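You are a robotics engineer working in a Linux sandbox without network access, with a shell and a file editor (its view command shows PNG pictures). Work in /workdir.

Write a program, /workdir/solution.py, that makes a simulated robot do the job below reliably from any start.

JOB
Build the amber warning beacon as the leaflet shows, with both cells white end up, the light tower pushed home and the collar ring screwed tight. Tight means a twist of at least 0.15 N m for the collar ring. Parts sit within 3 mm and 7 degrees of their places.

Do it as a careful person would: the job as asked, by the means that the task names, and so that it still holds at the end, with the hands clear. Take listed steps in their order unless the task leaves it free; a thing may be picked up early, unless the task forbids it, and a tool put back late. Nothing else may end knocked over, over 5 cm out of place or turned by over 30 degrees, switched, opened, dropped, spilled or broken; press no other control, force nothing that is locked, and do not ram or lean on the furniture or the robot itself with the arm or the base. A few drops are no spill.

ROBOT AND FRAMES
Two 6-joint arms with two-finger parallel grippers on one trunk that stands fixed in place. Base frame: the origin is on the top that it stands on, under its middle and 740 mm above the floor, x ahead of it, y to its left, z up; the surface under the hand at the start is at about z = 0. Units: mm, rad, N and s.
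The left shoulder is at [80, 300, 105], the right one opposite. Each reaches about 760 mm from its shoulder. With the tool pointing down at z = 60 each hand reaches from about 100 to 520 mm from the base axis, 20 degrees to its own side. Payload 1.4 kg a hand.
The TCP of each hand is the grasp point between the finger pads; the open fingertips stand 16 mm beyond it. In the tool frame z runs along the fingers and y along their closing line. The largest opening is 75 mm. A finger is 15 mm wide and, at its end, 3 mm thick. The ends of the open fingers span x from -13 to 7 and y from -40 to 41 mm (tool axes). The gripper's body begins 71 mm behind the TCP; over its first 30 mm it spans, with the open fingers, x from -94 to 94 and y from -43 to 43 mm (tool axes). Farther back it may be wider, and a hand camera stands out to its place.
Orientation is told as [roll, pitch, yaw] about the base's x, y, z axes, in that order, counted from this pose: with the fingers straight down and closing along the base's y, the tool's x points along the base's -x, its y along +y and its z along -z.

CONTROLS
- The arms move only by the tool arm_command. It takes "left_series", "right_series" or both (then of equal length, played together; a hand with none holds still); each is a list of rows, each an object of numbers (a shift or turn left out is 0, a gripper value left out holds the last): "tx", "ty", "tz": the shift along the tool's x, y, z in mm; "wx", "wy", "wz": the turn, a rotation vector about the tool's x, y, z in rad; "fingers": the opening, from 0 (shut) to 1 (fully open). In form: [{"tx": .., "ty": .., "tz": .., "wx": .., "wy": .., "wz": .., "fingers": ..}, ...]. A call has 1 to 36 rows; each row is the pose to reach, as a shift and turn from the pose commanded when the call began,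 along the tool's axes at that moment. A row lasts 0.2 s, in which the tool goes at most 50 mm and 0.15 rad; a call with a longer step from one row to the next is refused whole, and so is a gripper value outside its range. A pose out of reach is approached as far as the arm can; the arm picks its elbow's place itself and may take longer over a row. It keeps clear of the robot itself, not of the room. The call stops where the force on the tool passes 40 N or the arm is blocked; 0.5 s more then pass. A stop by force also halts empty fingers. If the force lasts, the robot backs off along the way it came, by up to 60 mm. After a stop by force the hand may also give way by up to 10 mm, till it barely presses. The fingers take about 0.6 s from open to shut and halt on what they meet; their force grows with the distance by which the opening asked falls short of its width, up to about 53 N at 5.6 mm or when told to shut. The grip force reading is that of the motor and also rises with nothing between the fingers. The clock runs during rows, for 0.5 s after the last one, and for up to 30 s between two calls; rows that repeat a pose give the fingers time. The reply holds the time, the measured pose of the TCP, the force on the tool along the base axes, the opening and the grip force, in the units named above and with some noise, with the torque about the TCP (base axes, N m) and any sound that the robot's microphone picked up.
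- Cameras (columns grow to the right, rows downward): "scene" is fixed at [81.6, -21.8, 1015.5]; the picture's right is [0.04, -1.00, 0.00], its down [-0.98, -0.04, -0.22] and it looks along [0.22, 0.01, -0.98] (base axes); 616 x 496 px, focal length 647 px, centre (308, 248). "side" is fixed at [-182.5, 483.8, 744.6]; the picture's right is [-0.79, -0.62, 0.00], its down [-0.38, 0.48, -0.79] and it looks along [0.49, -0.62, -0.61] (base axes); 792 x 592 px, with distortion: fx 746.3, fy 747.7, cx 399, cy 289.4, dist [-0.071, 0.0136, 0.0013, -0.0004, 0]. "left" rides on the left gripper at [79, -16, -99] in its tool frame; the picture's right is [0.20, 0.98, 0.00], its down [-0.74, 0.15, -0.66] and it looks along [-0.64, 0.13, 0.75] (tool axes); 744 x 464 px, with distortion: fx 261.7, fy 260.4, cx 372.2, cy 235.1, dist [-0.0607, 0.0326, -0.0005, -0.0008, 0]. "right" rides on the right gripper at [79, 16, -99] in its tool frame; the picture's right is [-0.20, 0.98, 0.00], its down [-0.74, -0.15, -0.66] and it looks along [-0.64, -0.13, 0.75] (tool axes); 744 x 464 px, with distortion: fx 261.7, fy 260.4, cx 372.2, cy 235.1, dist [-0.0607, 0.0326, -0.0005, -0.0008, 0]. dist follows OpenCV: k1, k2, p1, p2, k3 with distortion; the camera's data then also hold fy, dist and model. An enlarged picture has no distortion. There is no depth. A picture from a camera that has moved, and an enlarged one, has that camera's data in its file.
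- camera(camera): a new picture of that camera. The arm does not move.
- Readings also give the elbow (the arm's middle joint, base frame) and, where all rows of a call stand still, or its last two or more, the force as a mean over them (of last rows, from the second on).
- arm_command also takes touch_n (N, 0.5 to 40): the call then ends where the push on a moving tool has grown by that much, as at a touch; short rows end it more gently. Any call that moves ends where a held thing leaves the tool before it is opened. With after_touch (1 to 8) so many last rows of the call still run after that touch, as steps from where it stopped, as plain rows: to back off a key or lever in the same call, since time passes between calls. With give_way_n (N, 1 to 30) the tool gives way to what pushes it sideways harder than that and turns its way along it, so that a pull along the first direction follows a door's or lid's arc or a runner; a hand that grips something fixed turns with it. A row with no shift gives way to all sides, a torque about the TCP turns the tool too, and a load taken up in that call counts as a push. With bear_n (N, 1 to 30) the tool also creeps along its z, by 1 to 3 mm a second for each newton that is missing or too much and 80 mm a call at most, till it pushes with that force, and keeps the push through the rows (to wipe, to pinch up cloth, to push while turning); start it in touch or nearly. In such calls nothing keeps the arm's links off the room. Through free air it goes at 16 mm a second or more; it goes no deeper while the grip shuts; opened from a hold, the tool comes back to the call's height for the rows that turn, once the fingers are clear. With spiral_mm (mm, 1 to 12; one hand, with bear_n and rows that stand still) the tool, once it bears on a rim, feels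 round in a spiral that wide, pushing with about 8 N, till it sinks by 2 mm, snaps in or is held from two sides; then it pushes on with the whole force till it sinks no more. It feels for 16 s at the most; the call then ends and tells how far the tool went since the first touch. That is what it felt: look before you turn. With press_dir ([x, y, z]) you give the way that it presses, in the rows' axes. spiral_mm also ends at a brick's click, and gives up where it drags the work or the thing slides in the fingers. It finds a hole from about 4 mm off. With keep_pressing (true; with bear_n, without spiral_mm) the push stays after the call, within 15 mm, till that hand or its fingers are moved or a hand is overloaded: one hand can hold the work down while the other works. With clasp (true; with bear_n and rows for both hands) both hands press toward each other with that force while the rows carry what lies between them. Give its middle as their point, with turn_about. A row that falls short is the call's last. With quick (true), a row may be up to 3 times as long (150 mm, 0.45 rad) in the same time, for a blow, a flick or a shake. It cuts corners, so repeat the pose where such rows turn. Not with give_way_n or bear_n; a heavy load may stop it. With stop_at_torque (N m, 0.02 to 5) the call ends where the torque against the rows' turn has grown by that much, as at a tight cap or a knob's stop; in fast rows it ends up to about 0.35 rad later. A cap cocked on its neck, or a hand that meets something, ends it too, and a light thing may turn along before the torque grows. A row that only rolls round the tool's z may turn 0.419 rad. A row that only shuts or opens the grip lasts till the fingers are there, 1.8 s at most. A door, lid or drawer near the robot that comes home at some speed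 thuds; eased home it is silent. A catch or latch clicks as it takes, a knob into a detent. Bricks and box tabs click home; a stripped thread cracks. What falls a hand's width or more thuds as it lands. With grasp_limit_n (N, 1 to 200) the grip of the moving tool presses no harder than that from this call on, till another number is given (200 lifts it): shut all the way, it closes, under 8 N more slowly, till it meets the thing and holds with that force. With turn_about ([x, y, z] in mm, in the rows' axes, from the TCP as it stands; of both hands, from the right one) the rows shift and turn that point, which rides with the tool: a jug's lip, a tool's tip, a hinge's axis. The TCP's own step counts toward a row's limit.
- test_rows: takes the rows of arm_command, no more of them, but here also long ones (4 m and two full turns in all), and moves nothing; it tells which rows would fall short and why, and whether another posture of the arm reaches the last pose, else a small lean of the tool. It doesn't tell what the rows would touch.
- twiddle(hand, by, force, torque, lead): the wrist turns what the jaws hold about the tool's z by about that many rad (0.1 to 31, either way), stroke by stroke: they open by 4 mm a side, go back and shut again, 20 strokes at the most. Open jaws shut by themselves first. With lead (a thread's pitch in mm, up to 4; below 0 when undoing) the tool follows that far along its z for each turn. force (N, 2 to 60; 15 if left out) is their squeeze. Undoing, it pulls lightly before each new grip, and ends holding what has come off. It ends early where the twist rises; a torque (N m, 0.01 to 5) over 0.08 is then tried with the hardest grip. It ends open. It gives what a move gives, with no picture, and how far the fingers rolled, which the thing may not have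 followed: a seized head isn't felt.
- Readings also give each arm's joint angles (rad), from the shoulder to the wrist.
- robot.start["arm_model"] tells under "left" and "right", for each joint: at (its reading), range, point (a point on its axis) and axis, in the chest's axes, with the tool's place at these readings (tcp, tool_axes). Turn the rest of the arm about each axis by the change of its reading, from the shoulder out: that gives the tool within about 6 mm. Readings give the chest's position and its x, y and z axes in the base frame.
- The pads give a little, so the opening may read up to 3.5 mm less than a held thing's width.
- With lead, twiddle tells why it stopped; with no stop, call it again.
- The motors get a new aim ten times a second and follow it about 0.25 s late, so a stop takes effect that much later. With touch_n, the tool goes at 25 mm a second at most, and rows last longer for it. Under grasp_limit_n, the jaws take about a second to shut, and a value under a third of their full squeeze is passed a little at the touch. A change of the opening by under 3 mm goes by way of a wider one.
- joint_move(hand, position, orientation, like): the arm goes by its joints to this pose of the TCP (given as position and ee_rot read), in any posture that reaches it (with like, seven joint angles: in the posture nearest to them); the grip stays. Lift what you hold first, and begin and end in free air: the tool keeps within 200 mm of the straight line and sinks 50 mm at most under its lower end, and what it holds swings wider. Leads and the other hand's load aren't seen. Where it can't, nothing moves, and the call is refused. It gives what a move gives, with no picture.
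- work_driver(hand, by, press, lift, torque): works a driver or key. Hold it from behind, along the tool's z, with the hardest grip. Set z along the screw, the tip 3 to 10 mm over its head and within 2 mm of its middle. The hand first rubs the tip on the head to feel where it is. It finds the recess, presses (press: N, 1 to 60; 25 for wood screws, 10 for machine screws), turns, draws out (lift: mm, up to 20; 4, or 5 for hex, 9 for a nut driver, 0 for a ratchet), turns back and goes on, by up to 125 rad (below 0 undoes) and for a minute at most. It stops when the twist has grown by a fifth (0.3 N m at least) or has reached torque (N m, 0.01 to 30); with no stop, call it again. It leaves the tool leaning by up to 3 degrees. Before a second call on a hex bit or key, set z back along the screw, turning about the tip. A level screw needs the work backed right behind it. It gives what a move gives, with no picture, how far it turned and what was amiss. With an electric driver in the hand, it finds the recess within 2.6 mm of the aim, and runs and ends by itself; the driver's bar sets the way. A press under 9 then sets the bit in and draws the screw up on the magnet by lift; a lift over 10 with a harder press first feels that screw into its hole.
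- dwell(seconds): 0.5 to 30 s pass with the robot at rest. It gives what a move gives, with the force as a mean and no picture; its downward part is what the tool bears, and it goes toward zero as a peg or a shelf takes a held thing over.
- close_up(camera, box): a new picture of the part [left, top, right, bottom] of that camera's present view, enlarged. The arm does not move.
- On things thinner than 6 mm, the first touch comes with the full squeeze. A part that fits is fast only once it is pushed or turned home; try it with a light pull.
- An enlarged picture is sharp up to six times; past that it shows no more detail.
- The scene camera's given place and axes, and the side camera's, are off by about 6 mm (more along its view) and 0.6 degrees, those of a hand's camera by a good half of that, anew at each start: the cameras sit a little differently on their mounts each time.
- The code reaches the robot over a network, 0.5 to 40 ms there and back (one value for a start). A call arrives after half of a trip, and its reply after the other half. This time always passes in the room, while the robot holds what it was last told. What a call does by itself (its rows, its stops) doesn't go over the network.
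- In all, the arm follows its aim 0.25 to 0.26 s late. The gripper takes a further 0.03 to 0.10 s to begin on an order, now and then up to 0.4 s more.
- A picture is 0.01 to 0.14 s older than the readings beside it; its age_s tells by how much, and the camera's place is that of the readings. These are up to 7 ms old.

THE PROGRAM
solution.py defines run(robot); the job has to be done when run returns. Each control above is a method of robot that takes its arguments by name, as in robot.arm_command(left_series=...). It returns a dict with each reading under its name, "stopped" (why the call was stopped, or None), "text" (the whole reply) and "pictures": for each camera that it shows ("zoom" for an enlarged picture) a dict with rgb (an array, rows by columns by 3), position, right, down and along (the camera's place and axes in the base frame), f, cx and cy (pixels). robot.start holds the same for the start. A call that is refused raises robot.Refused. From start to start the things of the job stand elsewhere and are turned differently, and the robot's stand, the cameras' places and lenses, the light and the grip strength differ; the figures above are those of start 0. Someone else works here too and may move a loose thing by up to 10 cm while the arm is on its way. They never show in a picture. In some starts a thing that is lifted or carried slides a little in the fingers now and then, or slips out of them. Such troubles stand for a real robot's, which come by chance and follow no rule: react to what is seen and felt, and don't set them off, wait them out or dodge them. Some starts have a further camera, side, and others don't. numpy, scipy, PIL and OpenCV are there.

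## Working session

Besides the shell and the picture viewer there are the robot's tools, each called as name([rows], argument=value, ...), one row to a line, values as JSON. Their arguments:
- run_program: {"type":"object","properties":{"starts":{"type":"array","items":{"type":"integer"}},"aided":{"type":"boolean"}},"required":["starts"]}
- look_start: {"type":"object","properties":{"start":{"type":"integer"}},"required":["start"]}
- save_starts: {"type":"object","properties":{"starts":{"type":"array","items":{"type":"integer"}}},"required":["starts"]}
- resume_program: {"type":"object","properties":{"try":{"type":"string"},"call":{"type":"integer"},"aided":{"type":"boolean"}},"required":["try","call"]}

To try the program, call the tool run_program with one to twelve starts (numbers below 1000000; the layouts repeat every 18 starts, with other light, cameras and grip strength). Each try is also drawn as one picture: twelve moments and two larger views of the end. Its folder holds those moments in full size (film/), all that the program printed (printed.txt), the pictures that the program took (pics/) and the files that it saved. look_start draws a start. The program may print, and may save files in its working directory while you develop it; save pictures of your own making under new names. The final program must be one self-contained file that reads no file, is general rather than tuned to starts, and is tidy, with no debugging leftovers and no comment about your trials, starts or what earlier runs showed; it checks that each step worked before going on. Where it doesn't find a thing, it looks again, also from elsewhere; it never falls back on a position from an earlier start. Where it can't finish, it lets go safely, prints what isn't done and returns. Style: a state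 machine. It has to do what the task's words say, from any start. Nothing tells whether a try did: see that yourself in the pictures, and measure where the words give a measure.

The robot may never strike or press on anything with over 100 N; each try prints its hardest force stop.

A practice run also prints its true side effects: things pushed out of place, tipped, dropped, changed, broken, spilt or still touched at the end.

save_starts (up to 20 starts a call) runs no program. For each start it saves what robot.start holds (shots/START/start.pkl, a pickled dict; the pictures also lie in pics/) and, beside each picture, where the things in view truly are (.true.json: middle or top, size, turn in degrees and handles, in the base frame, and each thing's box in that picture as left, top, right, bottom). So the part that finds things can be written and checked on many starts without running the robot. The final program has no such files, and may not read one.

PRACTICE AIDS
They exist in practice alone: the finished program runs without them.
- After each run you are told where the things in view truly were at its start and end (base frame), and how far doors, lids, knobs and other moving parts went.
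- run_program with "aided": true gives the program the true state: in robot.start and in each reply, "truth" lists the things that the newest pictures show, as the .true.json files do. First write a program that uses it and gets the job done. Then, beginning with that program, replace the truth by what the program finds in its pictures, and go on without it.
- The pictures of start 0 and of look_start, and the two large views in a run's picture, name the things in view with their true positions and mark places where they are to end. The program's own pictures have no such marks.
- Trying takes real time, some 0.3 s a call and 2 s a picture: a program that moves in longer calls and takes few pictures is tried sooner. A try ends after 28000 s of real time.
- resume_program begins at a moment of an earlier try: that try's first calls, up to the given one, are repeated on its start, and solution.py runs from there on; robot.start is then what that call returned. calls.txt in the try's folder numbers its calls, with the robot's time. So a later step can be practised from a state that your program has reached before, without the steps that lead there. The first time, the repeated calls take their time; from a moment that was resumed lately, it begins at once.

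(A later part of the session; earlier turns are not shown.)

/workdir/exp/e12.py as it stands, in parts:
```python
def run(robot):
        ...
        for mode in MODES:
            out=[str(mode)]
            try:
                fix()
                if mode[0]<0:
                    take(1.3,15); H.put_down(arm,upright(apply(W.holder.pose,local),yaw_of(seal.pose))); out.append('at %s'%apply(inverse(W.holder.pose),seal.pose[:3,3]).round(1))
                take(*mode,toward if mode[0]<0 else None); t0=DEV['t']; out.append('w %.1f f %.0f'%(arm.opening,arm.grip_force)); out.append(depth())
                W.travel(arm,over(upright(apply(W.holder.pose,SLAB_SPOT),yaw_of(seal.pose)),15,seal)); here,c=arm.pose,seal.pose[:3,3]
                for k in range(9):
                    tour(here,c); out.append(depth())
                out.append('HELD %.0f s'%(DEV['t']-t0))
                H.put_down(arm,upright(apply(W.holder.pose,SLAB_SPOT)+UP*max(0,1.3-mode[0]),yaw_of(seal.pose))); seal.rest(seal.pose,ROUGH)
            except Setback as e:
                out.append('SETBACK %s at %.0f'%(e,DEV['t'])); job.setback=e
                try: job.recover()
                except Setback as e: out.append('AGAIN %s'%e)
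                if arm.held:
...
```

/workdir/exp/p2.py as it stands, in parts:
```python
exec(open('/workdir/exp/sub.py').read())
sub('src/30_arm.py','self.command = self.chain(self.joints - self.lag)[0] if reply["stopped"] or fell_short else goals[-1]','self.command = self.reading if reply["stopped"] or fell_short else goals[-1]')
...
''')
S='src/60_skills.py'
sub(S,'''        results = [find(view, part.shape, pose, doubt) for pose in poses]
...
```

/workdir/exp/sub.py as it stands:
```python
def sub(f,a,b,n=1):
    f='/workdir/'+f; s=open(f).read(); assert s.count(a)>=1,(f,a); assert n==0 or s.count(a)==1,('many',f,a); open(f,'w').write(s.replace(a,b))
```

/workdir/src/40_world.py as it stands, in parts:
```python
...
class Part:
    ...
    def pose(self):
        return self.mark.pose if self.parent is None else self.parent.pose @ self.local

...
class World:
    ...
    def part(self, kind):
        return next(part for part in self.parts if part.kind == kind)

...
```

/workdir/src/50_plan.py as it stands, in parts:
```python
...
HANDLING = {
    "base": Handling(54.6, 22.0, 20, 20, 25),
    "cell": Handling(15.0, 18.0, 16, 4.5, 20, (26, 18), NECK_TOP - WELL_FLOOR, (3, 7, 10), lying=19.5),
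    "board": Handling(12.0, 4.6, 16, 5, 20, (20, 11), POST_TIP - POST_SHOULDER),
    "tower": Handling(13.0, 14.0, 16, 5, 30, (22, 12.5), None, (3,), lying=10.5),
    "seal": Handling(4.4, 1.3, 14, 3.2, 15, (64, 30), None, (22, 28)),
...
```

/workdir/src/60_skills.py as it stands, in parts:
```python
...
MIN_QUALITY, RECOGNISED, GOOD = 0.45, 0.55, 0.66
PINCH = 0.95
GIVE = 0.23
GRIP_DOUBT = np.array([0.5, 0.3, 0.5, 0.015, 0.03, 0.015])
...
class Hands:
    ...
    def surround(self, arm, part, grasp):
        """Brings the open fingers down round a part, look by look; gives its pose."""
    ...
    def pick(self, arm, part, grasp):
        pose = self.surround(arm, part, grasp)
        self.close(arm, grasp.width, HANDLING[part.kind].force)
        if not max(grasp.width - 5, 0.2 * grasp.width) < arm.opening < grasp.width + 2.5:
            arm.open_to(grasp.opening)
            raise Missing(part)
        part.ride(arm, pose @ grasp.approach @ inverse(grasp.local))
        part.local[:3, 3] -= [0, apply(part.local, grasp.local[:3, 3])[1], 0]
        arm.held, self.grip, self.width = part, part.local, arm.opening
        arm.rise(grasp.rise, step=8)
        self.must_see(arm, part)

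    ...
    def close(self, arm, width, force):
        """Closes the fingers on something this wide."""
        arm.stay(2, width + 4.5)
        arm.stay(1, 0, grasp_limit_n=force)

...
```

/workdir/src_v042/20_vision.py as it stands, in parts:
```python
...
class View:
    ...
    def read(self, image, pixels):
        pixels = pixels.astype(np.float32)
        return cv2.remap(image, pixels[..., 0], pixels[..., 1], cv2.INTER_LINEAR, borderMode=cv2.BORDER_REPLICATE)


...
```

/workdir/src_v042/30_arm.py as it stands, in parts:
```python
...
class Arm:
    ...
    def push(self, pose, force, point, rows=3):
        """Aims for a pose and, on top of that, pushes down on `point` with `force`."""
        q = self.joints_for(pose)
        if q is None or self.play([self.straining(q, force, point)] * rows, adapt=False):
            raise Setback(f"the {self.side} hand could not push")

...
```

```bash
cd /workdir && awk -F'[][ ]' '$2>=52 && $2<=66' runs/044_start161/log.txt | cut -c1-200; echo; awk -F'[][ ]' '$2>=236 && $2<=249' runs/044_start165/log.txt | cut -c1-200; echo; awk -F'[][ ]' '$2>=24 && $2<=105' runs/044_start165/log.txt | grep -o 'w [0-9.]* [0-9.]*' | cut -c3- | tr '\n' ';'; echo;  awk -F'[][ ]' '$2>=76 && $2<=100' runs/044_start161/log.txt | cut -c1-200
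```

```text
[52 85s]    arm r 1 {'grasp_limit_n': 200} F [0.5, -0.6, 0.5] T [0.0, -0.04, -0.01] w 61.5 0.0  
[53 86s]    arm r 2  F [-0.7, 0.0, -0.8] T [0.0, 0.0, 0.0] w 61.5 0.1  
[54 86s] look seal q 0.38 n 66 moved [-3.29 -1.22  1.12] [ 0.5 -0.1  0. ] sd [14.1 13.2  1.8] -> [253.3  70.2  26.1] yaw 0.0 tilt 0.5
[54 86s] look seal q 0.00 n 0 moved [0. 0. 0.] [0. 0. 0.] sd [14.1 13.2  1.8] -> [256.6  71.5   0. ] yaw 0.0 tilt 0.0
[54 86s] look seal q 0.82 n 143 moved [-0.77  1.72  1.36] [-0.1 -0.1 -0. ] sd [14.1 13.2  1.8] -> [255.8  73.2  17.4] yaw -0.0 tilt 0.2
[54 86s] PICK right seal 
[55 91s]    arm r 12  F [1.5, 2.9, 0.7] T [-0.01, 0.0, 0.0] w 18.5 0.0  
[56 91s] look seal q 0.90 n 137 moved [0.74 0.9  1.27] [-0.1  0.1  0. ] sd [1.7 1.7 1.7] -> [256.5  74.4  17.3] yaw 1.7 tilt 0.1
[57 92s]    arm r 1  F [1.7, 2.9, 0.4] T [0.0, 0.02, 0.02] w 18.5 0.1  
[58 93s]    arm r 1  F [2.6, 3.1, 0.8] T [-0.08, 0.01, -0.01] w 18.5 0.1  
[59 93s] look seal q 0.91 n 134 moved [0.18 0.15 0.52] [-0.1  0.  -0. ] sd [1.5 1.5 1.6] -> [256.3  74.   16.6] yaw 2.2 tilt 0.1
[60 94s]    arm r 2  F [-2.1, -2.8, -0.9] T [0.03, -0.01, -0.05] w 18.5 0.0  
[61 95s]    arm r 1  F [-0.6, -0.3, -0.3] T [0.05, 0.01, -0.01] w 18.5 0.1  
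[62 95s] look seal q 0.98 n 146 moved [ 0.05 -0.11 -0.16] [-0.2  0.  -0. ] sd [1.5 1.5 1.5] -> [256.2  73.7  15.9] yaw 2.2 tilt 0.2
[63 96s]    arm r 2  F [-0.8, -0.8, 0.2] T [-0.03, -0.03, 0.03] w 9.0 0.1  
[64 98s]    arm r 1 {'grasp_limit_n': 15} F [1.2, 3.0, 0.1] T [-0.01, 0.04, -0.02] w 0.0 42.5  
[65 98s]    arm r 1 {'grasp_limit_n': 200} F [0.3, 0.8, 1.2] T [0.01, -0.01, 0.01] w 18.0 0.1  
[65 98s] == RECOVER cell
[66 99s]    arm r 1  F [1.4, 3.6, 0.3] T [-0.02, 0.0, 0.02] w 18.0 0.0  
[66 99s] RES (1.3, 15) SETBACK the seal is not where it was expected at 98
[66 99s] INSPECT seal

[236 305s]    arm r 3  F [-0.5, -0.8, -0.4] T [0.01, -0.03, 0.01] w 74.7 0.1  
[237 305s] look seal q 0.31 n 54 moved [-1.53 -2.26  1.52] [ 0.3 -0.2 -0. ] sd [12.2 12.2  1.5] -> [240.8  32.5  26.5] yaw -0.1 tilt 0.4
[237 305s] look seal q 0.00 n 0 moved [0. 0. 0.] [0. 0. 0.] sd [12.2 12.2  1.5] -> [242.3  34.7   0. ] yaw -0.1 tilt 0.0
[237 305s] look seal q 0.74 n 128 moved [0.08 0.06 0.25] [-0.2  0.1  0. ] sd [12.2 12.2  1.5] -> [242.4  34.8  16.3] yaw -0.1 tilt 0.2
[237 305s] PICK right seal 
[238 308s]    arm r 3  F [0.5, 1.4, 1.1] T [-0.02, 0.0, -0.02] w 18.6 0.0  
[239 308s] look seal q 0.89 n 141 moved [ 1.84 -0.64  0.42] [-0.1  0.1 -0. ] sd [1.6 1.6 1.5] -> [244.3  34.2  16.4] yaw -0.0 tilt 0.1
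[240 309s]    arm r 1  F [-0.4, -1.7, -1.0] T [0.02, -0.02, 0.0] w 18.6 0.0  
[241 310s]    arm r 1  F [1.8, 1.1, 1.0] T [0.02, 0.01, 0.0] w 18.6 0.1  
[242 310s] look seal q 0.93 n 140 moved [ 0.51 -0.22  0.36] [-0.1  0.   0. ] sd [1.5 1.5 1.4] -> [244.   34.3  16.4] yaw 0.2 tilt 0.1
[243 311s]    arm r 2  F [-0.7, 0.9, 0.7] T [0.01, -0.02, -0.04] w 18.6 0.0  
[244 312s]    arm r 1  F [0.2, 1.3, 0.4] T [0.0, 0.02, 0.02] w 18.6 0.0  
[245 312s] look seal q 0.95 n 140 moved [ 0.66 -0.03 -0.12] [ 0.1  0.  -0. ] sd [1.5 1.5 1.4] -> [244.3  34.4  15.9] yaw 0.2 tilt 0.1
[246 314s]    arm r 2  F [-0.3, 1.4, 0.1] T [-0.01, 0.03, 0.01] w 9.3 0.2  
[247 314s]    arm r 1 {'grasp_limit_n': 15} F [0.4, 0.0, 0.3] T [-0.01, 0.04, 0.01] w 0.0 43.3  
[248 315s]    arm r 1 {'grasp_limit_n': 200} F [-1.0, -0.7, 0.2] T [0.0, 0.01, -0.04] w 18.0 0.0  
[248 315s] == RECOVER cell
[249 316s]    arm r 2  F [0.5, 0.5, -0.4] T [0.04, -0.02, 0.03] w 18.0 0.0  
[249 316s] RES (1.3, 15) SETBACK the seal is not where it was expected at 315
[249 316s] INSPECT seal

3.3 ;75.0 0.1;75.0 0.0;0.5 ;63.9 0.1;0.5 ;63.9 0.0;63.9 0.1;0.3 ;63.9 0.1;63.9 0.1;63.9 0.0;53.9 0.1;49.0 0.1;49.0 0.2;49.0 0.1;53.9 0.0;49.0 0.3;49.0 0.2;49.0 0.1;53.9 0.0;49.0 0.1;49.0 0.1;49.0 0.0;53.9 0.0;49.0 0.1;49.0 0.1;49.0 0.1;53.9 0.2;49.0 0.1;49.0 0.1;49.0 0.1;53.9 0.0;49.0 0.1;49.0 0.1;49.0 0.0;53.9 0.1;49.0 0.0;49.0 0.0;49.0 0.1;53.9 0.0;48.7 4.4;48.7 4.3;48.7 3.6;53.9 0.2;48.7 0.5;48.7 0.2;48.7 0.1;53.9 0.0;49.0 0.0;49.0 0.6;49.0 0.5;49.0 0.4;49.0 0.5;49.0 0.4;60.8 0.1;60.8 0.1;60.8 0.1;0.0 ;18.3 0.0;0.3 ;18.3 0.1;18.3 0.1;18.3 0.1;18.3 0.0;18.3 0.1;18.3 0.1;18.3 0.0;8.7 0.1;4.3 14.8;4.3 14.7;4.3 14.9;4.3 15.0;4.3 14.7;
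[76 112s]    arm r 1  F [-1.2, -2.9, -0.8] T [-0.01, -0.02, 0.04] w 18.6 0.1  
[77 113s]    arm r 1  F [0.7, -0.9, -0.5] T [0.0, 0.01, 0.01] w 18.6 0.1  
[78 114s]    arm r 1  F [-0.1, -0.4, 0.6] T [-0.02, -0.04, 0.01] w 18.6 0.1  
[79 114s]    arm r 1  F [-1.4, -0.9, 0.6] T [-0.02, -0.02, -0.02] w 18.6 0.2  
[80 114s] look seal q 1.00 n 141 moved [ 1.07 -1.5   0.36] [0.2 0.1 0. ] sd [1.5 1.5 1.5] -> [257.5  73.5  16.4] yaw 0.2 tilt 0.3
[81 116s]    arm r 2  F [0.9, 2.8, 1.5] T [-0.02, -0.02, -0.01] w 9.1 0.0  
[82 117s]    arm r 1 {'grasp_limit_n': 15} F [0.9, 0.5, 0.3] T [0.03, 0.01, 0.0] w 4.5 12.7  
[83 118s]    arm r 3  F [-0.6, -2.4, -0.4] T [0.02, 0.01, 0.01] w 4.5 12.5  
[84 118s] look seal q 1.00 n 116 moved [-1.02  1.51  1.28] [ 0.6 -1.5  0. ] sd [0.9 2.4 2.5] -> [254.9  74.7  29.9] yaw -0.2 tilt 1.4
[84 118s] PUT_DOWN right 
[85 119s]    arm r 2  F [-0.9, -1.1, 0.5] T [0.03, 0.01, 0.0] w 4.5 12.7  
[86 119s] look seal q 1.00 n 116 moved [-0.    0.05 -0.04] [ 0. -0.  0.] sd [0.9 2.4 2.5] -> [280.   76.8  43.9] yaw -0.2 tilt 0.4
[87 120s]    arm r 2  F [0.7, 1.0, 0.6] T [-0.03, 0.02, -0.01] w 4.5 12.1  
[88 122s]    arm r 4  F [0.3, -0.2, -0.2] T [-0.05, 0.01, 0.01] w 4.5 12.2  
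[89 122s]    arm r 2  F [-0.3, 0.0, -0.3] T [-0.02, -0.02, 0.02] w 16.5 0.1  
[90 123s]    arm r 1 {'grasp_limit_n': 200} F [-0.5, -0.7, 1.0] T [0.01, 0.02, -0.02] w 16.5 0.0  
[91 124s]    arm r 2  F [-0.2, -0.7, -1.6] T [0.01, -0.01, -0.02] w 16.5 0.0  
[92 124s] look seal q 0.93 n 137 moved [ 0.76 -0.25  0.4 ] [-0.1  0.2  0. ] sd [6.5 5.6 1.5] -> [280.7  76.8  16.4] yaw -0.2 tilt 0.2
[92 124s] PICK right seal 
[93 127s]    arm r 8  F [1.5, 3.9, 0.6] T [-0.01, 0.01, 0.0] w 15.5 0.0  
[94 127s] look seal q 0.94 n 146 moved [-0.64  0.62  0.58] [-0.1 -0.2  0. ] sd [1.6 1.9 1.6] -> [279.5  77.7  16.6] yaw -0.2 tilt 0.2
[95 128s]    arm r 1  F [-3.0, -5.0, -1.0] T [-0.01, 0.01, -0.01] w 15.5 0.2  
[96 129s]    arm r 2  F [2.0, 3.8, 0.9] T [0.0, 0.03, 0.0] w 15.5 0.0  
[97 129s] look seal q 0.99 n 141 moved [-0.02  0.01  0.75] [ 0.1 -0.2 -0. ] sd [1.5 1.5 1.5] -> [280.1  77.2  16.8] yaw -0.2 tilt 0.3
[98 130s]    arm r 1  F [-0.3, -2.4, -0.2] T [0.01, -0.04, 0.0] w 15.5 0.0  
[99 131s]    arm r 1  F [-0.9, -2.3, -0.8] T [-0.02, 0.05, 0.01] w 15.5 0.1  
[100 131s]    arm r 1  F [0.3, -0.4, -0.2] T [0.03, -0.01, 0.02] w 15.5 0.1  
```

```bash
cd /workdir
python - <<'E'
exec(open('/workdir/exp/sub.py').read())
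sub('src/60_skills.py','''        pose = self.surround(arm, part, grasp)
        self.close(arm, grasp.width, HANDLING[part.kind].force)
''','''        pose = self.surround(arm, part, grasp)
        if part.kind == "seal":
            arm.push(arm.pose, FEEL, arm.pose[:3, 3], rows=2)
        self.close(arm, grasp.width, HANDLING[part.kind].force)
''')
sub('src/60_skills.py','PINCH = 0.95\n','PINCH, FEEL = 0.95, 2.5\n')
E
sed -i 's/^MODES=.*/MODES=[(1.3,200),(1.3,15),(1.3,35),(1.3,200),(1.3,15),(1.3,35)]/; s/for k in range(9):/for k in range(12):/' exp/e12.py
./build.sh exp/dev.py exp/e12.py
```

```text
2608 solution.py
```

run_program(starts=[165,161,169], aided=true)

```text
start 165: the program ran to its end; ended at 571 s after 386 calls; force stops 0; side effects: none; picture: runs/045_start165/film.png
truly, at the start (base frame, mm): beacon base middle [328.0, -146.0, 37.0], turned 92.0 degrees; blue cell middle [370.0, 102.0, 14.0], turned -176.0 degrees; blue cell middle [244.0, -148.0, 14.0], turned 56.0 degrees; round flasher board middle [199.0, -70.0, 6.0], turned -158.0 degrees; seal ring middle [159.0, 39.0, 27.0], turned 87.0 degrees; amber lens middle [269.0, -263.0, 31.0], turned -176.0 degrees; light tower middle [283.0, -77.0, 7.0], turned 19.0 degrees; collar ring middle [380.0, -62.0, 10.0], turned -4.0 degrees; flasher board middle [416.0, 314.0, 21.0], turned -90.0 degrees; flasher board middle [372.0, 314.0, 21.0], turned -90.0 degrees; flasher board middle [416.0, 266.0, 21.0], turned -90.0 degrees; flasher board middle [372.0, 266.0, 21.0], turned -90.0 degrees; parts holder middle [393.0, 290.0, 10.0], turned -90.0 degrees; red lens middle [388.0, 410.0, 22.0], turned -94.0 degrees; speaker middle [273.0, 290.0, 9.0], turned 90.0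 degrees; light bar base middle [273.0, 455.0, 16.0], turned -90.0 degrees
truly, at the end (base frame, mm): beacon base middle [328.0, -146.0, 37.0], turned 92.0 degrees; blue cell middle [370.0, 102.0, 14.0], turned -176.0 degrees; blue cell middle [244.0, -148.0, 14.0], turned 56.0 degrees; round flasher board middle [199.0, -70.0, 6.0], turned -158.0 degrees; seal ring middle [240.0, 33.0, 19.0], turned 85.0 degrees; amber lens middle [269.0, -263.0, 31.0], turned -176.0 degrees; light tower middle [283.0, -77.0, 7.0], turned 19.0 degrees; collar ring middle [380.0, -62.0, 10.0], turned -4.0 degrees; parts holder middle [197.0, 37.0, 15.0], turned -93.0 degrees; light bar base middle [273.0, 455.0, 16.0], turned -90.0 degrees; speaker middle [273.0, 290.0, 9.0], turned 90.0 degrees; flasher board middle [372.0, 314.0, 21.0], turned -90.0 degrees; red lens middle [388.0, 410.0, 22.0], turned -94.0 degrees; flasher board middle [372.0, 266.0, 21.0], turned -90.0 degrees; parts holder middle [393.0, 290.0, 10.0], turned -90.0 degrees; flasher board middle [416.0, 314.0, 21.0], turned -90.0 degrees

start 161: the program ran to its end; ended at 470 s after 359 calls; force stops 0; side effects: none; picture: runs/045_start161/film.png
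truly, at the start (base frame, mm): beacon base middle [159.0, -75.0, 37.0], turned 41.0 degrees; blue cell middle [337.0, 121.0, 14.0], turned -29.0 degrees; blue cell middle [302.0, -81.0, 14.0], turned 11.0 degrees; round flasher board middle [129.0, -171.0, 6.0], turned 140.0 degrees; seal ring middle [178.0, 57.0, 27.0], turned 102.0 degrees; amber lens middle [284.0, -286.0, 31.0], turned -70.0 degrees; light tower middle [378.0, -113.0, 7.0], turned 8.0 degrees; collar ring middle [303.0, -153.0, 10.0], turned 117.0 degrees; flasher board middle [366.0, 314.0, 21.0], turned -90.0 degrees; flasher board middle [366.0, 266.0, 21.0], turned -90.0 degrees; parts holder middle [343.0, 290.0, 10.0], turned -90.0 degrees; flasher board middle [322.0, 314.0, 21.0], turned -90.0 degrees; flasher board middle [322.0, 266.0, 21.0], turned -90.0 degrees; red lens middle [338.0, 410.0, 22.0], turned -94.0 degrees; leaflet middle [547.0, -203.0, 133.0], turned -89.0 degrees; speaker middle [223.0, 290.0, 9.0], turned 90.0 degrees
truly, at the end (base frame, mm): beacon base middle [159.0, -75.0, 37.0], turned 41.0 degrees; blue cell middle [337.0, 121.0, 14.0], turned -29.0 degrees; blue cell middle [302.0, -81.0, 14.0], turned 11.0 degrees; round flasher board middle [129.0, -171.0, 6.0], turned 140.0 degrees; seal ring middle [255.0, 72.0, 19.0], turned 102.0 degrees; amber lens middle [284.0, -286.0, 31.0], turned -70.0 degrees; light tower middle [378.0, -113.0, 7.0], turned 8.0 degrees; collar ring middle [303.0, -153.0, 10.0], turned 117.0 degrees; parts holder middle [216.0, 65.0, 15.0], turned -78.0 degrees; light bar base middle [223.0, 455.0, 16.0], turned -90.0 degrees; speaker middle [223.0, 290.0, 9.0], turned 90.0 degrees; red lens middle [338.0, 410.0, 22.0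], turned -94.0 degrees; flasher board middle [322.0, 314.0, 21.0], turned -90.0 degrees; flasher board middle [322.0, 266.0, 21.0], turned -90.0 degrees; flasher board middle [366.0, 314.0, 21.0], turned -90.0 degrees; parts holder middle [343.0, 290.0, 10.0], turned -90.0 degrees

start 169: the program ran to its end; ended at 727 s after 437 calls; force stops 0; side effects: none; picture: runs/045_start169/film.png
truly, at the start (base frame, mm): beacon base middle [420.0, -118.0, 37.0], turned -35.0 degrees; blue cell middle [96.0, 18.0, 14.0], turned -34.0 degrees; blue cell middle [225.0, -133.0, 14.0], turned 63.0 degrees; round flasher board middle [321.0, -121.0, 6.0], turned -158.0 degrees; seal ring middle [170.0, -31.0, 27.0], turned 101.0 degrees; amber lens middle [203.0, -269.0, 31.0], turned -96.0 degrees; light tower middle [269.0, -338.0, 7.0], turned -91.0 degrees; collar ring middle [291.0, -274.0, 10.0], turned -41.0 degrees; flasher board middle [416.0, 264.0, 21.0], turned -90.0 degrees; flasher board middle [372.0, 264.0, 21.0], turned -90.0 degrees; red lens middle [388.0, 360.0, 22.0], turned -94.0 degrees; parts holder middle [393.0, 240.0, 10.0], turned -90.0 degrees; flasher board middle [416.0, 216.0, 21.0], turned -90.0 degrees; flasher board middle [372.0, 216.0, 21.0], turned -90.0 degrees; speaker middle [273.0, 240.0, 9.0], turned 90.0 degrees; light bar base middle [273.0, 405.0, 16.0], turned -90.0 degrees
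truly, at the end (base frame, mm): beacon base middle [420.0, -118.0, 37.0], turned -35.0 degrees; blue cell middle [96.0, 18.0, 14.0], turned -34.0 degrees; blue cell middle [225.0, -133.0, 14.0], turned 63.0 degrees; round flasher board middle [321.0, -121.0, 6.0], turned -158.0 degrees; seal ring middle [249.0, -18.0, 19.0], turned 101.0 degrees; amber lens middle [203.0, -269.0, 31.0], turned -96.0 degrees; light tower middle [269.0, -338.0, 7.0], turned -91.0 degrees; collar ring middle [291.0, -274.0, 10.0], turned -41.0 degrees; parts holder middle [208.0, -24.0, 15.0], turned -79.0 degrees; light bar base middle [273.0, 405.0, 16.0], turned -90.0 degrees; speaker middle [273.0, 240.0, 9.0], turned 90.0 degrees; red lens middle [388.0, 360.0, 22.0], turned -94.0 degrees; flasher board middle [372.0, 264.0, 21.0], turned -90.0 degrees; flasher board middle [372.0, 216.0, 21.0], turned -90.0 degrees; flasher board middle [416.0, 264.0, 21.0], turned -90.0 degrees; parts holder middle [393.0, 240.0, 10.0], turned -90.0 degrees
```

```bash
cd /workdir; for k in 161 165 169; do echo $k; grep -h "RES\|Error" runs/045_start$k/log.txt | cut -c1-300; done
```

```text
161
[105 145s] RES (1.3, 200) w 4.0 f 55 3.0/1 2.9/1 3.0/1 2.9/1 2.9/1 2.9/0 2.9/1 2.9/1 2.9/0 2.9/1 2.9/1 2.9/1 2.9/1 HELD 40 s
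[158 209s] RES (1.3, 15) w 4.4 f 18 2.8/2 2.8/1 2.9/1 2.6/1 2.7/1 2.6/1 2.7/1 2.7/1 2.7/0 2.6/1 2.6/1 2.7/0 2.6/1 HELD 40 s
[206 271s] RES (1.3, 35) w 4.2 f 33 2.9/1 2.9/0 2.9/0 2.8/1 2.8/0 2.8/0 2.8/0 2.8/0 2.9/0 2.8/1 2.8/0 2.8/0 2.8/0 HELD 40 s
[258 336s] RES (1.3, 200) w 4.1 f 55 3.2/1 3.2/1 3.1/0 3.1/0 3.1/1 3.0/1 3.1/1 3.1/1 3.0/1 3.0/1 3.1/1 3.0/1 3.1/1 HELD 40 s
[311 398s] RES (1.3, 15) w 4.5 f 12 2.6/1 2.5/0 2.5/0 2.5/0 2.4/0 2.5/0 2.5/0 2.5/0 2.5/0 2.5/0 2.5/0 2.5/1 2.5/0 HELD 39 s
[359 470s] RES (1.3, 35) w 4.1 f 34 2.2/0 2.1/0 2.1/0 2.1/1 2.1/0 2.1/0 2.1/0 2.1/0 2.1/0 2.1/1 2.1/1 2.1/0 2.1/1 HELD 49 s
165
[131 171s] RES (1.3, 200) w 4.0 f 56 3.9/1 3.8/0 3.9/0 3.9/1 3.9/0 3.9/1 3.9/1 3.9/1 3.9/0 3.9/1 3.9/1 3.9/1 3.9/1 HELD 50 s
[181 264s] RES (1.3, 15) w 4.3 f 19 3.0/1 3.8/1 3.0/1 3.7/0 3.7/1 3.6/1 3.0/1 3.7/1 3.7/1 3.7/1 3.7/1 3.7/1 3.7/1 HELD 74 s
[230 334s] RES (1.3, 35) w 4.0 f 34 3.4/1 3.3/0 4.1/1 3.4/1 4.1/1 3.3/1 3.3/1 4.2/1 4.1/1 4.1/1 3.3/1 4.2/1 4.2/2 HELD 50 s
[284 407s] RES (1.3, 200) w 4.0 f 56 2.8/1 4.1/1 4.1/1 4.3/1 4.2/1 4.1/1 2.8/1 2.8/1 2.8/1 4.3/1 4.3/2 4.3/1 4.0/2 HELD 50 s
[335 501s] RES (1.3, 15) w 4.7 f 17 3.5/1 2.9/0 3.8/1 2.8/0 3.8/1 4.0/1 3.9/1 4.0/1 3.7/1 3.7/1 3.5/1 2.5/0 2.5/1 HELD 73 s
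[386 571s] RES (1.3, 35) w 4.0 f 34 2.5/0 2.4/0 3.8/1 2.4/0 3.8/1 4.1/1 4.0/1 2.4/0 2.4/1 3.7/1 2.4/1 2.4/1 3.7/1 HELD 49 s
169
[79 116s] RES unseat the seal has not come off its boss
[121 153s] RES unseat the seal has not come off its boss
[198 281s] RES (1.3, 200) w 4.2 f 52 3.1/1 3.0/0 3.0/0 2.9/0 2.9/1 2.9/1 2.9/1 2.9/1 2.9/1 2.9/1 2.9/1 2.8/1 2.8/1 HELD 73 s
[247 374s] RES (1.3, 15) w 4.5 f 17 3.3/0 3.1/0 3.2/0 3.2/0 3.2/1 3.2/0 3.2/0 2.5/2 2.5/2 2.5/2 2.4/2 2.5/2 2.4/2 HELD 73 s
[296 468s] RES (1.3, 35) w 4.2 f 32 3.0/1 2.9/1 2.8/0 2.7/0 2.7/0 2.7/0 2.8/1 2.7/0 2.6/0 2.6/1 2.6/1 2.7/0 2.7/1 HELD 73 s
[349 564s] RES (1.3, 200) w 4.0 f 52 2.7/2 2.4/1 2.5/1 2.7/1 2.6/1 2.5/1 2.4/1 2.5/1 2.5/1 2.3/1 2.5/2 2.5/2 2.4/2 HELD 73 s
[383 622s] RES (1.3, 15) w 4.5 f 12 2.4/1 2.2/0 2.4/0 2.1/0 1.8/1 1.8/1 1.9/1 SETBACK stopped in row 10 (right hand): the held at 621
[437 727s] RES (1.3, 35) w 4.0 f 32 2.2/2 2.2/1 2.2/1 2.3/1 2.3/0 2.2/1 2.3/1 2.3/1 2.3/1 2.3/1 2.4/1 2.3/1 2.4/1 HELD 79 s
```

```bash
cd /workdir
for s in "045_start169 28 150" "043_start169 214 295" "043_start154 270 335" "043_start156 328 385"; do set -- $s; echo "=== $1"; awk -F'[][ ]' -v a=$2 -v b=$3 '$2>=a && $2<=b' runs/$1/log.txt | grep -v "q 0.[0-3]" | sed -E 's/^\[([0-9]+) [0-9]+s\] +arm r ([0-9]+) .*F \[[^ ]* [^ ]* ([^ ]*)\] T .* w ([0-9.]+) ([0-9.]+) *(.{0,20}).*/\2:\4\/\5\6/; s/^\[([0-9]+) [0-9]+s\] look seal q ([0-9.]+).*-> (.*) yaw.*/\n\1 L\2 \3/' | cut -c1-60 | tr '\n' ' ' | sed 's/  */ /g' | fold -w 220; echo; done
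```

```text
=== 045_start169
[29 49s] scan scene cpu 11 found [] lost ['cell', 'holder'] 10:75.0/0.3 [38 63s] scan side cpu 2 found [('cell', 96, 15, 0.55)] lost 10:75.0/0.1 [41 72s] arm l 10 F [0.2, 0.5, 0.7] T [-0.01, -0.01, -0. [41 72s] INSPECT s
eal 15:75.0/0.1 [42 75s] FIND_FINGERS [43 75s] find_fingers => (2, '[1.7 2.42 2.1 ] [ 0.1 -0.4 -0 44 L0.90 [168. -27.2 26.6] 44 L0.86 [168.2 -26.4 24.8] 44 L0.90 [168.1 -27.1 26.6] [44 75s] CALIBRATE right seal 12:75.0/0
.0 [45 80s] FIND_FINGERS [46 80s] find_fingers => (3, '[1.74 2.38 2.1 ] [ 0.1 -0.4 -0 47 L0.83 [170.2 -32.9 25.9] 18:75.0/0.1 [48 84s] FIND_FINGERS [49 84s] find_fingers => (4, '[1.81 2.37 2.09] [ 0.1 -0.4 -0 50 L0.96 [1
73. -32.6 25.8] 12:75.0/0.2 52 L0.91 [170.9 -32.5 25.3] [53 88s] INSPECT holder 2:75.0/0.0 [55 91s] look holder q 1.00 n 107 moved [ 0.07 -0.11 -0.3 ] [55 91s] UNSEATING seal [55 91s] unseating => ('right', [1.05, 0.0], 
'skew 0', 0.0, [55 91s] UNSEAT right seal 3:64.0/0.1 57 L0.86 [170.2 -33.5 25.2] 1:64.0/0.0 2:64.0/0.2 60 L0.91 [170.8 -32.4 24.4] 3:64.0/0.1 1:64.0/0.0 63 L0.92 [169.8 -32.2 24.7] 2:54.0/0.1 1:49.3/2.2 1:49.3/2.2 1:49.3
/1.6 2:54.3/0.1 1:49.5/1.0 1:49.5/1.2 1:49.5/0.8 1:49.3/0.0 4:49.3/0.0 2:49.3/0.1 2:61.4/0.0 1:61.4/0.1 2:61.4/0.1 [79 116s] RES unseat the seal has not come off its boss [79 116s] == RECOVER cell 1:61.4/0.1 [80 119s] IN
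SPECT seal 7:75.0/0.1 82 L0.82 [171.2 -33.9 25.4] 82 L0.49 [172.9 -32.3 17.4] [82 121s] UNSEATING seal [82 121s] unseating => ('right', [0.79, 0.0], 'skew 0', 0.0, [82 121s] UNSEAT right seal 5:64.0/0.1 84 L0.84 [171.3 -
33.7 25.1] 2:64.0/0.1 86 L0.81 [171.3 -34.1 24.5] 3:64.0/0.1 1:64.0/0.0 89 L0.79 [171.1 -33.7 24.6] 2:54.0/0.1 1:49.0/0.2 1:49.0/0.1 1:49.0/0.3 2:54.0/0.2 1:49.1/0.5 1:49.1/0.0 1:49.0/0.2 2:54.0/0.1 1:49.1/0.0 1:49.1/0.2
 1:49.1/0.0 2:54.1/0.1 1:49.1/0.1 1:49.1/0.4 1:49.1/0.1 2:54.1/0.0 1:49.1/0.4 1:49.1/0.1 1:49.1/0.4 2:54.1/0.1 1:49.1/0.4 1:49.1/0.5 1:49.1/0.3 1:49.1/0.1 4:49.1/0.1 2:49.1/0.1 2:61.1/0.0 1:61.1/0.0 2:61.1/0.1 [121 153s]
 RES unseat the seal has not come off its boss [121 153s] == RECOVER cell 1:61.1/0.1 [122 155s] INSPECT seal 9:75.0/0.1 124 L0.84 [171.7 -33.9 25.2] 124 L0.43 [173.4 -32.4 17.5] [124 158s] UNSEATING seal [124 158s] unsea
ting => ('right', [1.83, 0.0], 'skew 0', 0.0 [124 158s] UNSEAT right seal 7:64.0/0.0 126 L0.97 [172.5 -34.1 25.2] 2:64.0/0.1 128 L0.91 [172.8 -33.9 24.6] 3:64.0/0.1 1:64.0/0.1 1:64.0/0.1 132 L0.90 [172.1 -33.8 24.9] 2:54
.0/0.0 1:49.5/2.2 1:49.5/2.5 1:49.5/2.6 2:54.5/0.0 1:49.3/4.3 1:49.3/4.4 1:49.3/4.4 2:54.3/0.0 1:49.7/1.2 1:49.7/1.6 1:49.7/1.1 1:49.5/0.9 4:49.5/0.9 2:49.5/0.8 2:61.5/0.0 1:61.5/0.0 2:61.5/0.0 
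=== 043_start169
11:64.0/0.0 215 L0.88 [170.8 -35.9 25. ] 1:64.0/0.0 2:64.0/0.0 218 L0.86 [170.3 -35.8 24.7] 2:64.0/0.1 1:64.0/0.0 221 L0.80 [170.8 -36.4 25.1] 2:54.0/0.0 1:49.4/2.6 1:49.4/3.1 1:49.4/2.4 2:54.3/0.1 1:49.5/1.1 1:49.5/0.3 
1:49.5/0.6 1:49.4/0.1 4:49.4/0.0 2:49.4/0.1 2:61.4/0.0 1:61.4/0.0 2:61.4/0.1 [237 349s] !! SETBACK unseat the seal has not come off its b [237 349s] == RECOVER seal 1:61.4/0.1 [238 352s] == MEASURE seal [238 352s] INSPEC
T seal 8:75.0/0.1 240 L0.85 [169.4 -36.9 26. ] 240 L0.42 [170.7 -35.1 17.8] [241 354s] == MEASURE seal [241 354s] INSPECT holder 2:75.0/0.1 [243 358s] look holder q 1.00 n 107 moved [-0.29 0.07 0.14 [243 358s] STATE 243 
unseat [243 358s] == UNSEAT seal [243 358s] UNSEATING seal [243 358s] unseating => ('right', [0.79, 0.0], 'skew 0', 0.0 [243 358s] UNSEAT right seal 5:64.0/0.1 245 L0.86 [170.4 -37.7 25.7] 1:64.0/0.0 2:64.0/0.1 248 L0.79
 [170.4 -37.4 25.6] 3:64.0/0.1 1:64.0/0.0 1:64.0/0.1 1:64.0/0.1 1:64.0/0.0 254 L0.76 [170.7 -37.5 25.3] 2:54.0/0.0 1:49.0/0.1 1:49.0/0.2 1:49.0/0.4 2:54.0/0.0 1:49.0/0.1 1:49.0/0.1 1:49.0/0.0 2:54.0/0.1 1:49.0/0.0 1:49.0
/0.1 1:49.0/0.0 2:54.0/0.0 1:49.0/0.0 1:49.0/0.1 1:49.0/0.0 2:54.0/0.1 1:49.0/0.1 1:49.0/0.0 1:49.0/0.1 2:54.0/0.1 1:49.0/0.0 1:49.0/0.1 1:49.0/0.1 2:54.0/0.1 1:49.0/0.0 1:49.0/0.0 1:49.0/0.1 2:54.0/0.1 1:49.0/0.1 1:49.0
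/0.2 1:49.0/0.0 2:54.0/0.1 1:48.8/3.9 1:48.8/4.2 1:48.8/3.7 2:53.8/0.0 1:48.9/0.6 1:48.9/1.0 1:48.9/0.6 1:48.9/0.6 
=== 043_start154
[270 402s] look tower q 0.77 n 43 moved [ 2.69 -0.45 -0.63] [270 402s] STATE 270 fit [270 402s] == FIT tower [270 402s] INSERT right tower 3 30:11.8/28.4 [271 410s] ALIGN right tower 22 1.5 [272 410s] look base q 0.83 n 
70 moved [ 1.2 -0.78 1.18] [ [272 410s] look board q 0.95 n 41 moved [-0.75 0.86 -0.89] [272 410s] look tower q 0.64 n 36 moved [-0.38 0.77 -1.5 ] [272 410s] look tower q 0.66 n 19 moved [3.96 0.25 0.26] [ [272 410s] off
 tower away -0.84 side 0.98 h 22.00 [-1.1 0 2:11.8/28.5 [273 412s] ALIGN right tower 12.5 0.45 [274 412s] look base q 0.85 n 70 moved [0.33 0.17 0.98] [ 0. [274 412s] look board q 1.00 n 43 moved [-0.25 0.4 -0.71] [274 4
12s] look tower q 0.64 n 37 moved [ 0.13 0.25 -1.48] [274 412s] look tower q 0.75 n 18 moved [4.42 5.16 0.48] [ 1 [274 412s] off tower away -0.13 side 0.01 h 13.04 [-0.3 0 6:11.8/27.7 [275 416s] PLUG right tower [275 416
s] PRESS_HOME right 3:11.8/28.1 3:11.8/28.3 3:11.8/28.1heard: snap 3:11.8/28.3 4:11.8/28.4 [280 422s] press_home => True cpu 0.0 2:16.8/0.0 1:16.8/0.1 6:16.8/0.1 [283 426s] STATE 283 check [283 426s] == CHECK tower [283 
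426s] INSPECT base tower 21:74.8/0.1 [285 431s] look base q 0.81 n 198 moved [-0.07 1.27 0.38] [285 431s] look tower q 0.81 n 64 moved [-0.4 -0.31 -0.39] [285 431s] STATE 285 unseat [285 431s] == UNSEAT seal [285 431s] U
NSEATING seal [285 431s] unseating => ('right', [0.52, 0.0], 'skew 0', 0.0 [285 431s] UNSEAT right seal 12:63.8/0.0 287 L0.99 [ 313.4 -172.3 24.8] 1:63.8/0.1 2:63.8/0.0 290 L0.94 [ 313.5 -172.4 24.7] 2:63.8/0.0 292 L0.84
 [ 313.9 -173.4 24.8] 2:53.8/0.1 1:49.0/1.5 1:49.0/1.4 1:49.0/1.3 1:48.7/0.1 4:48.7/0.2 2:48.7/0.1 2:60.8/0.0 1:60.8/0.2 2:60.8/0.1 [304 448s] !! SETBACK unseat the seal has not come off its b [304 448s] == RECOVER seal 
1:60.8/0.0 [305 451s] == MEASURE seal [305 451s] INSPECT seal 7:74.8/0.1 307 L0.78 [ 312.1 -172.1 25.4] 307 L0.50 [ 314.1 -170.8 18.1] [308 453s] == MEASURE seal [308 453s] INSPECT holder 2:74.8/0.1 [310 456s] look holde
r q 1.00 n 107 moved [ 0.16 0.13 -0.1 [310 456s] STATE 310 unseat [310 456s] == UNSEAT seal [310 456s] UNSEATING seal [310 456s] unseating => ('right', [0.0, 0.0], 'skew 0', 0.0, [310 456s] UNSEAT right seal 5:63.8/0.0 3
12 L0.92 [ 312. -172.5 25.1] 1:63.8/0.0 2:63.8/0.2 315 L0.85 [ 312.9 -172.8 25.1] 3:63.8/0.1 1:63.8/0.0 1:63.8/0.1 1:63.8/0.1 1:63.8/0.1 321 L0.90 [ 312.1 -172.4 24.8] 2:53.8/0.0 1:49.3/3.2 1:49.3/3.6 1:49.3/3.5 2:54.3/0
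.0 1:49.6/1.2 1:49.6/1.3 1:49.6/0.3 1:49.6/0.8 4:49.6/0.3 2:49.6/0.5 2:61.6/0.0 1:61.6/0.1 1:61.6/0.1 
=== 043_start156
 328 L0.86 [293.8 -13.8 24.7] 1:63.7/0.0 2:63.7/0.0 331 L0.80 [293.7 -13.8 24.8] 3:63.7/0.1 1:63.7/0.2 1:63.7/0.2 1:63.7/0.0 1:63.7/0.2 337 L0.79 [293.1 -13.5 24.9] 2:54.6/0.1 1:49.3/2.4 1:49.3/3.1 1:49.3/2.8 2:54.2/0.1 
1:49.3/0.8 1:49.3/0.6 1:49.3/0.9 1:49.3/0.0 4:49.3/0.0 2:49.3/0.1 2:61.2/0.0 1:61.2/0.1 1:61.2/0.0 [353 502s] !! SETBACK unseat the seal has not come off its b [353 502s] == RECOVER seal 1:61.2/0.0 [354 505s] == MEASURE 
seal [354 505s] INSPECT seal 7:74.9/0.0 356 L0.82 [292.6 -13.9 25.3] 356 L0.40 [294.8 -13. 17.2] [357 507s] == MEASURE seal [357 507s] INSPECT holder 2:74.9/0.1 [359 511s] look holder q 0.97 n 139 moved [-0.1 0.23 0.42 [
359 511s] STATE 359 unseat [359 511s] == UNSEAT seal [359 511s] UNSEATING seal [359 511s] unseating => ('right', [0.26, 0.0], 'skew 0', 0.0 [359 511s] UNSEAT right seal 11:64.0/0.0 361 L0.83 [293. -14. 25.3] 1:64.0/0.1 2
:64.0/0.0 364 L0.83 [292.3 -14.1 24.4] 3:64.0/0.1 1:64.0/0.1 1:64.0/0.1 1:64.0/0.0 1:64.0/0.1 1:64.0/0.1 371 L0.77 [293.5 -14.6 24.9] 2:53.9/0.0 1:49.3/2.7 1:49.3/2.6 1:49.3/3.2 2:54.6/0.0 1:49.7/0.3 1:49.7/0.7 1:49.7/0.
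6 1:49.7/1.0 4:49.7/0.5 2:49.7/0.8 2:61.6/0.0 1:61.6/0.1 1:61.6/0.1 
```

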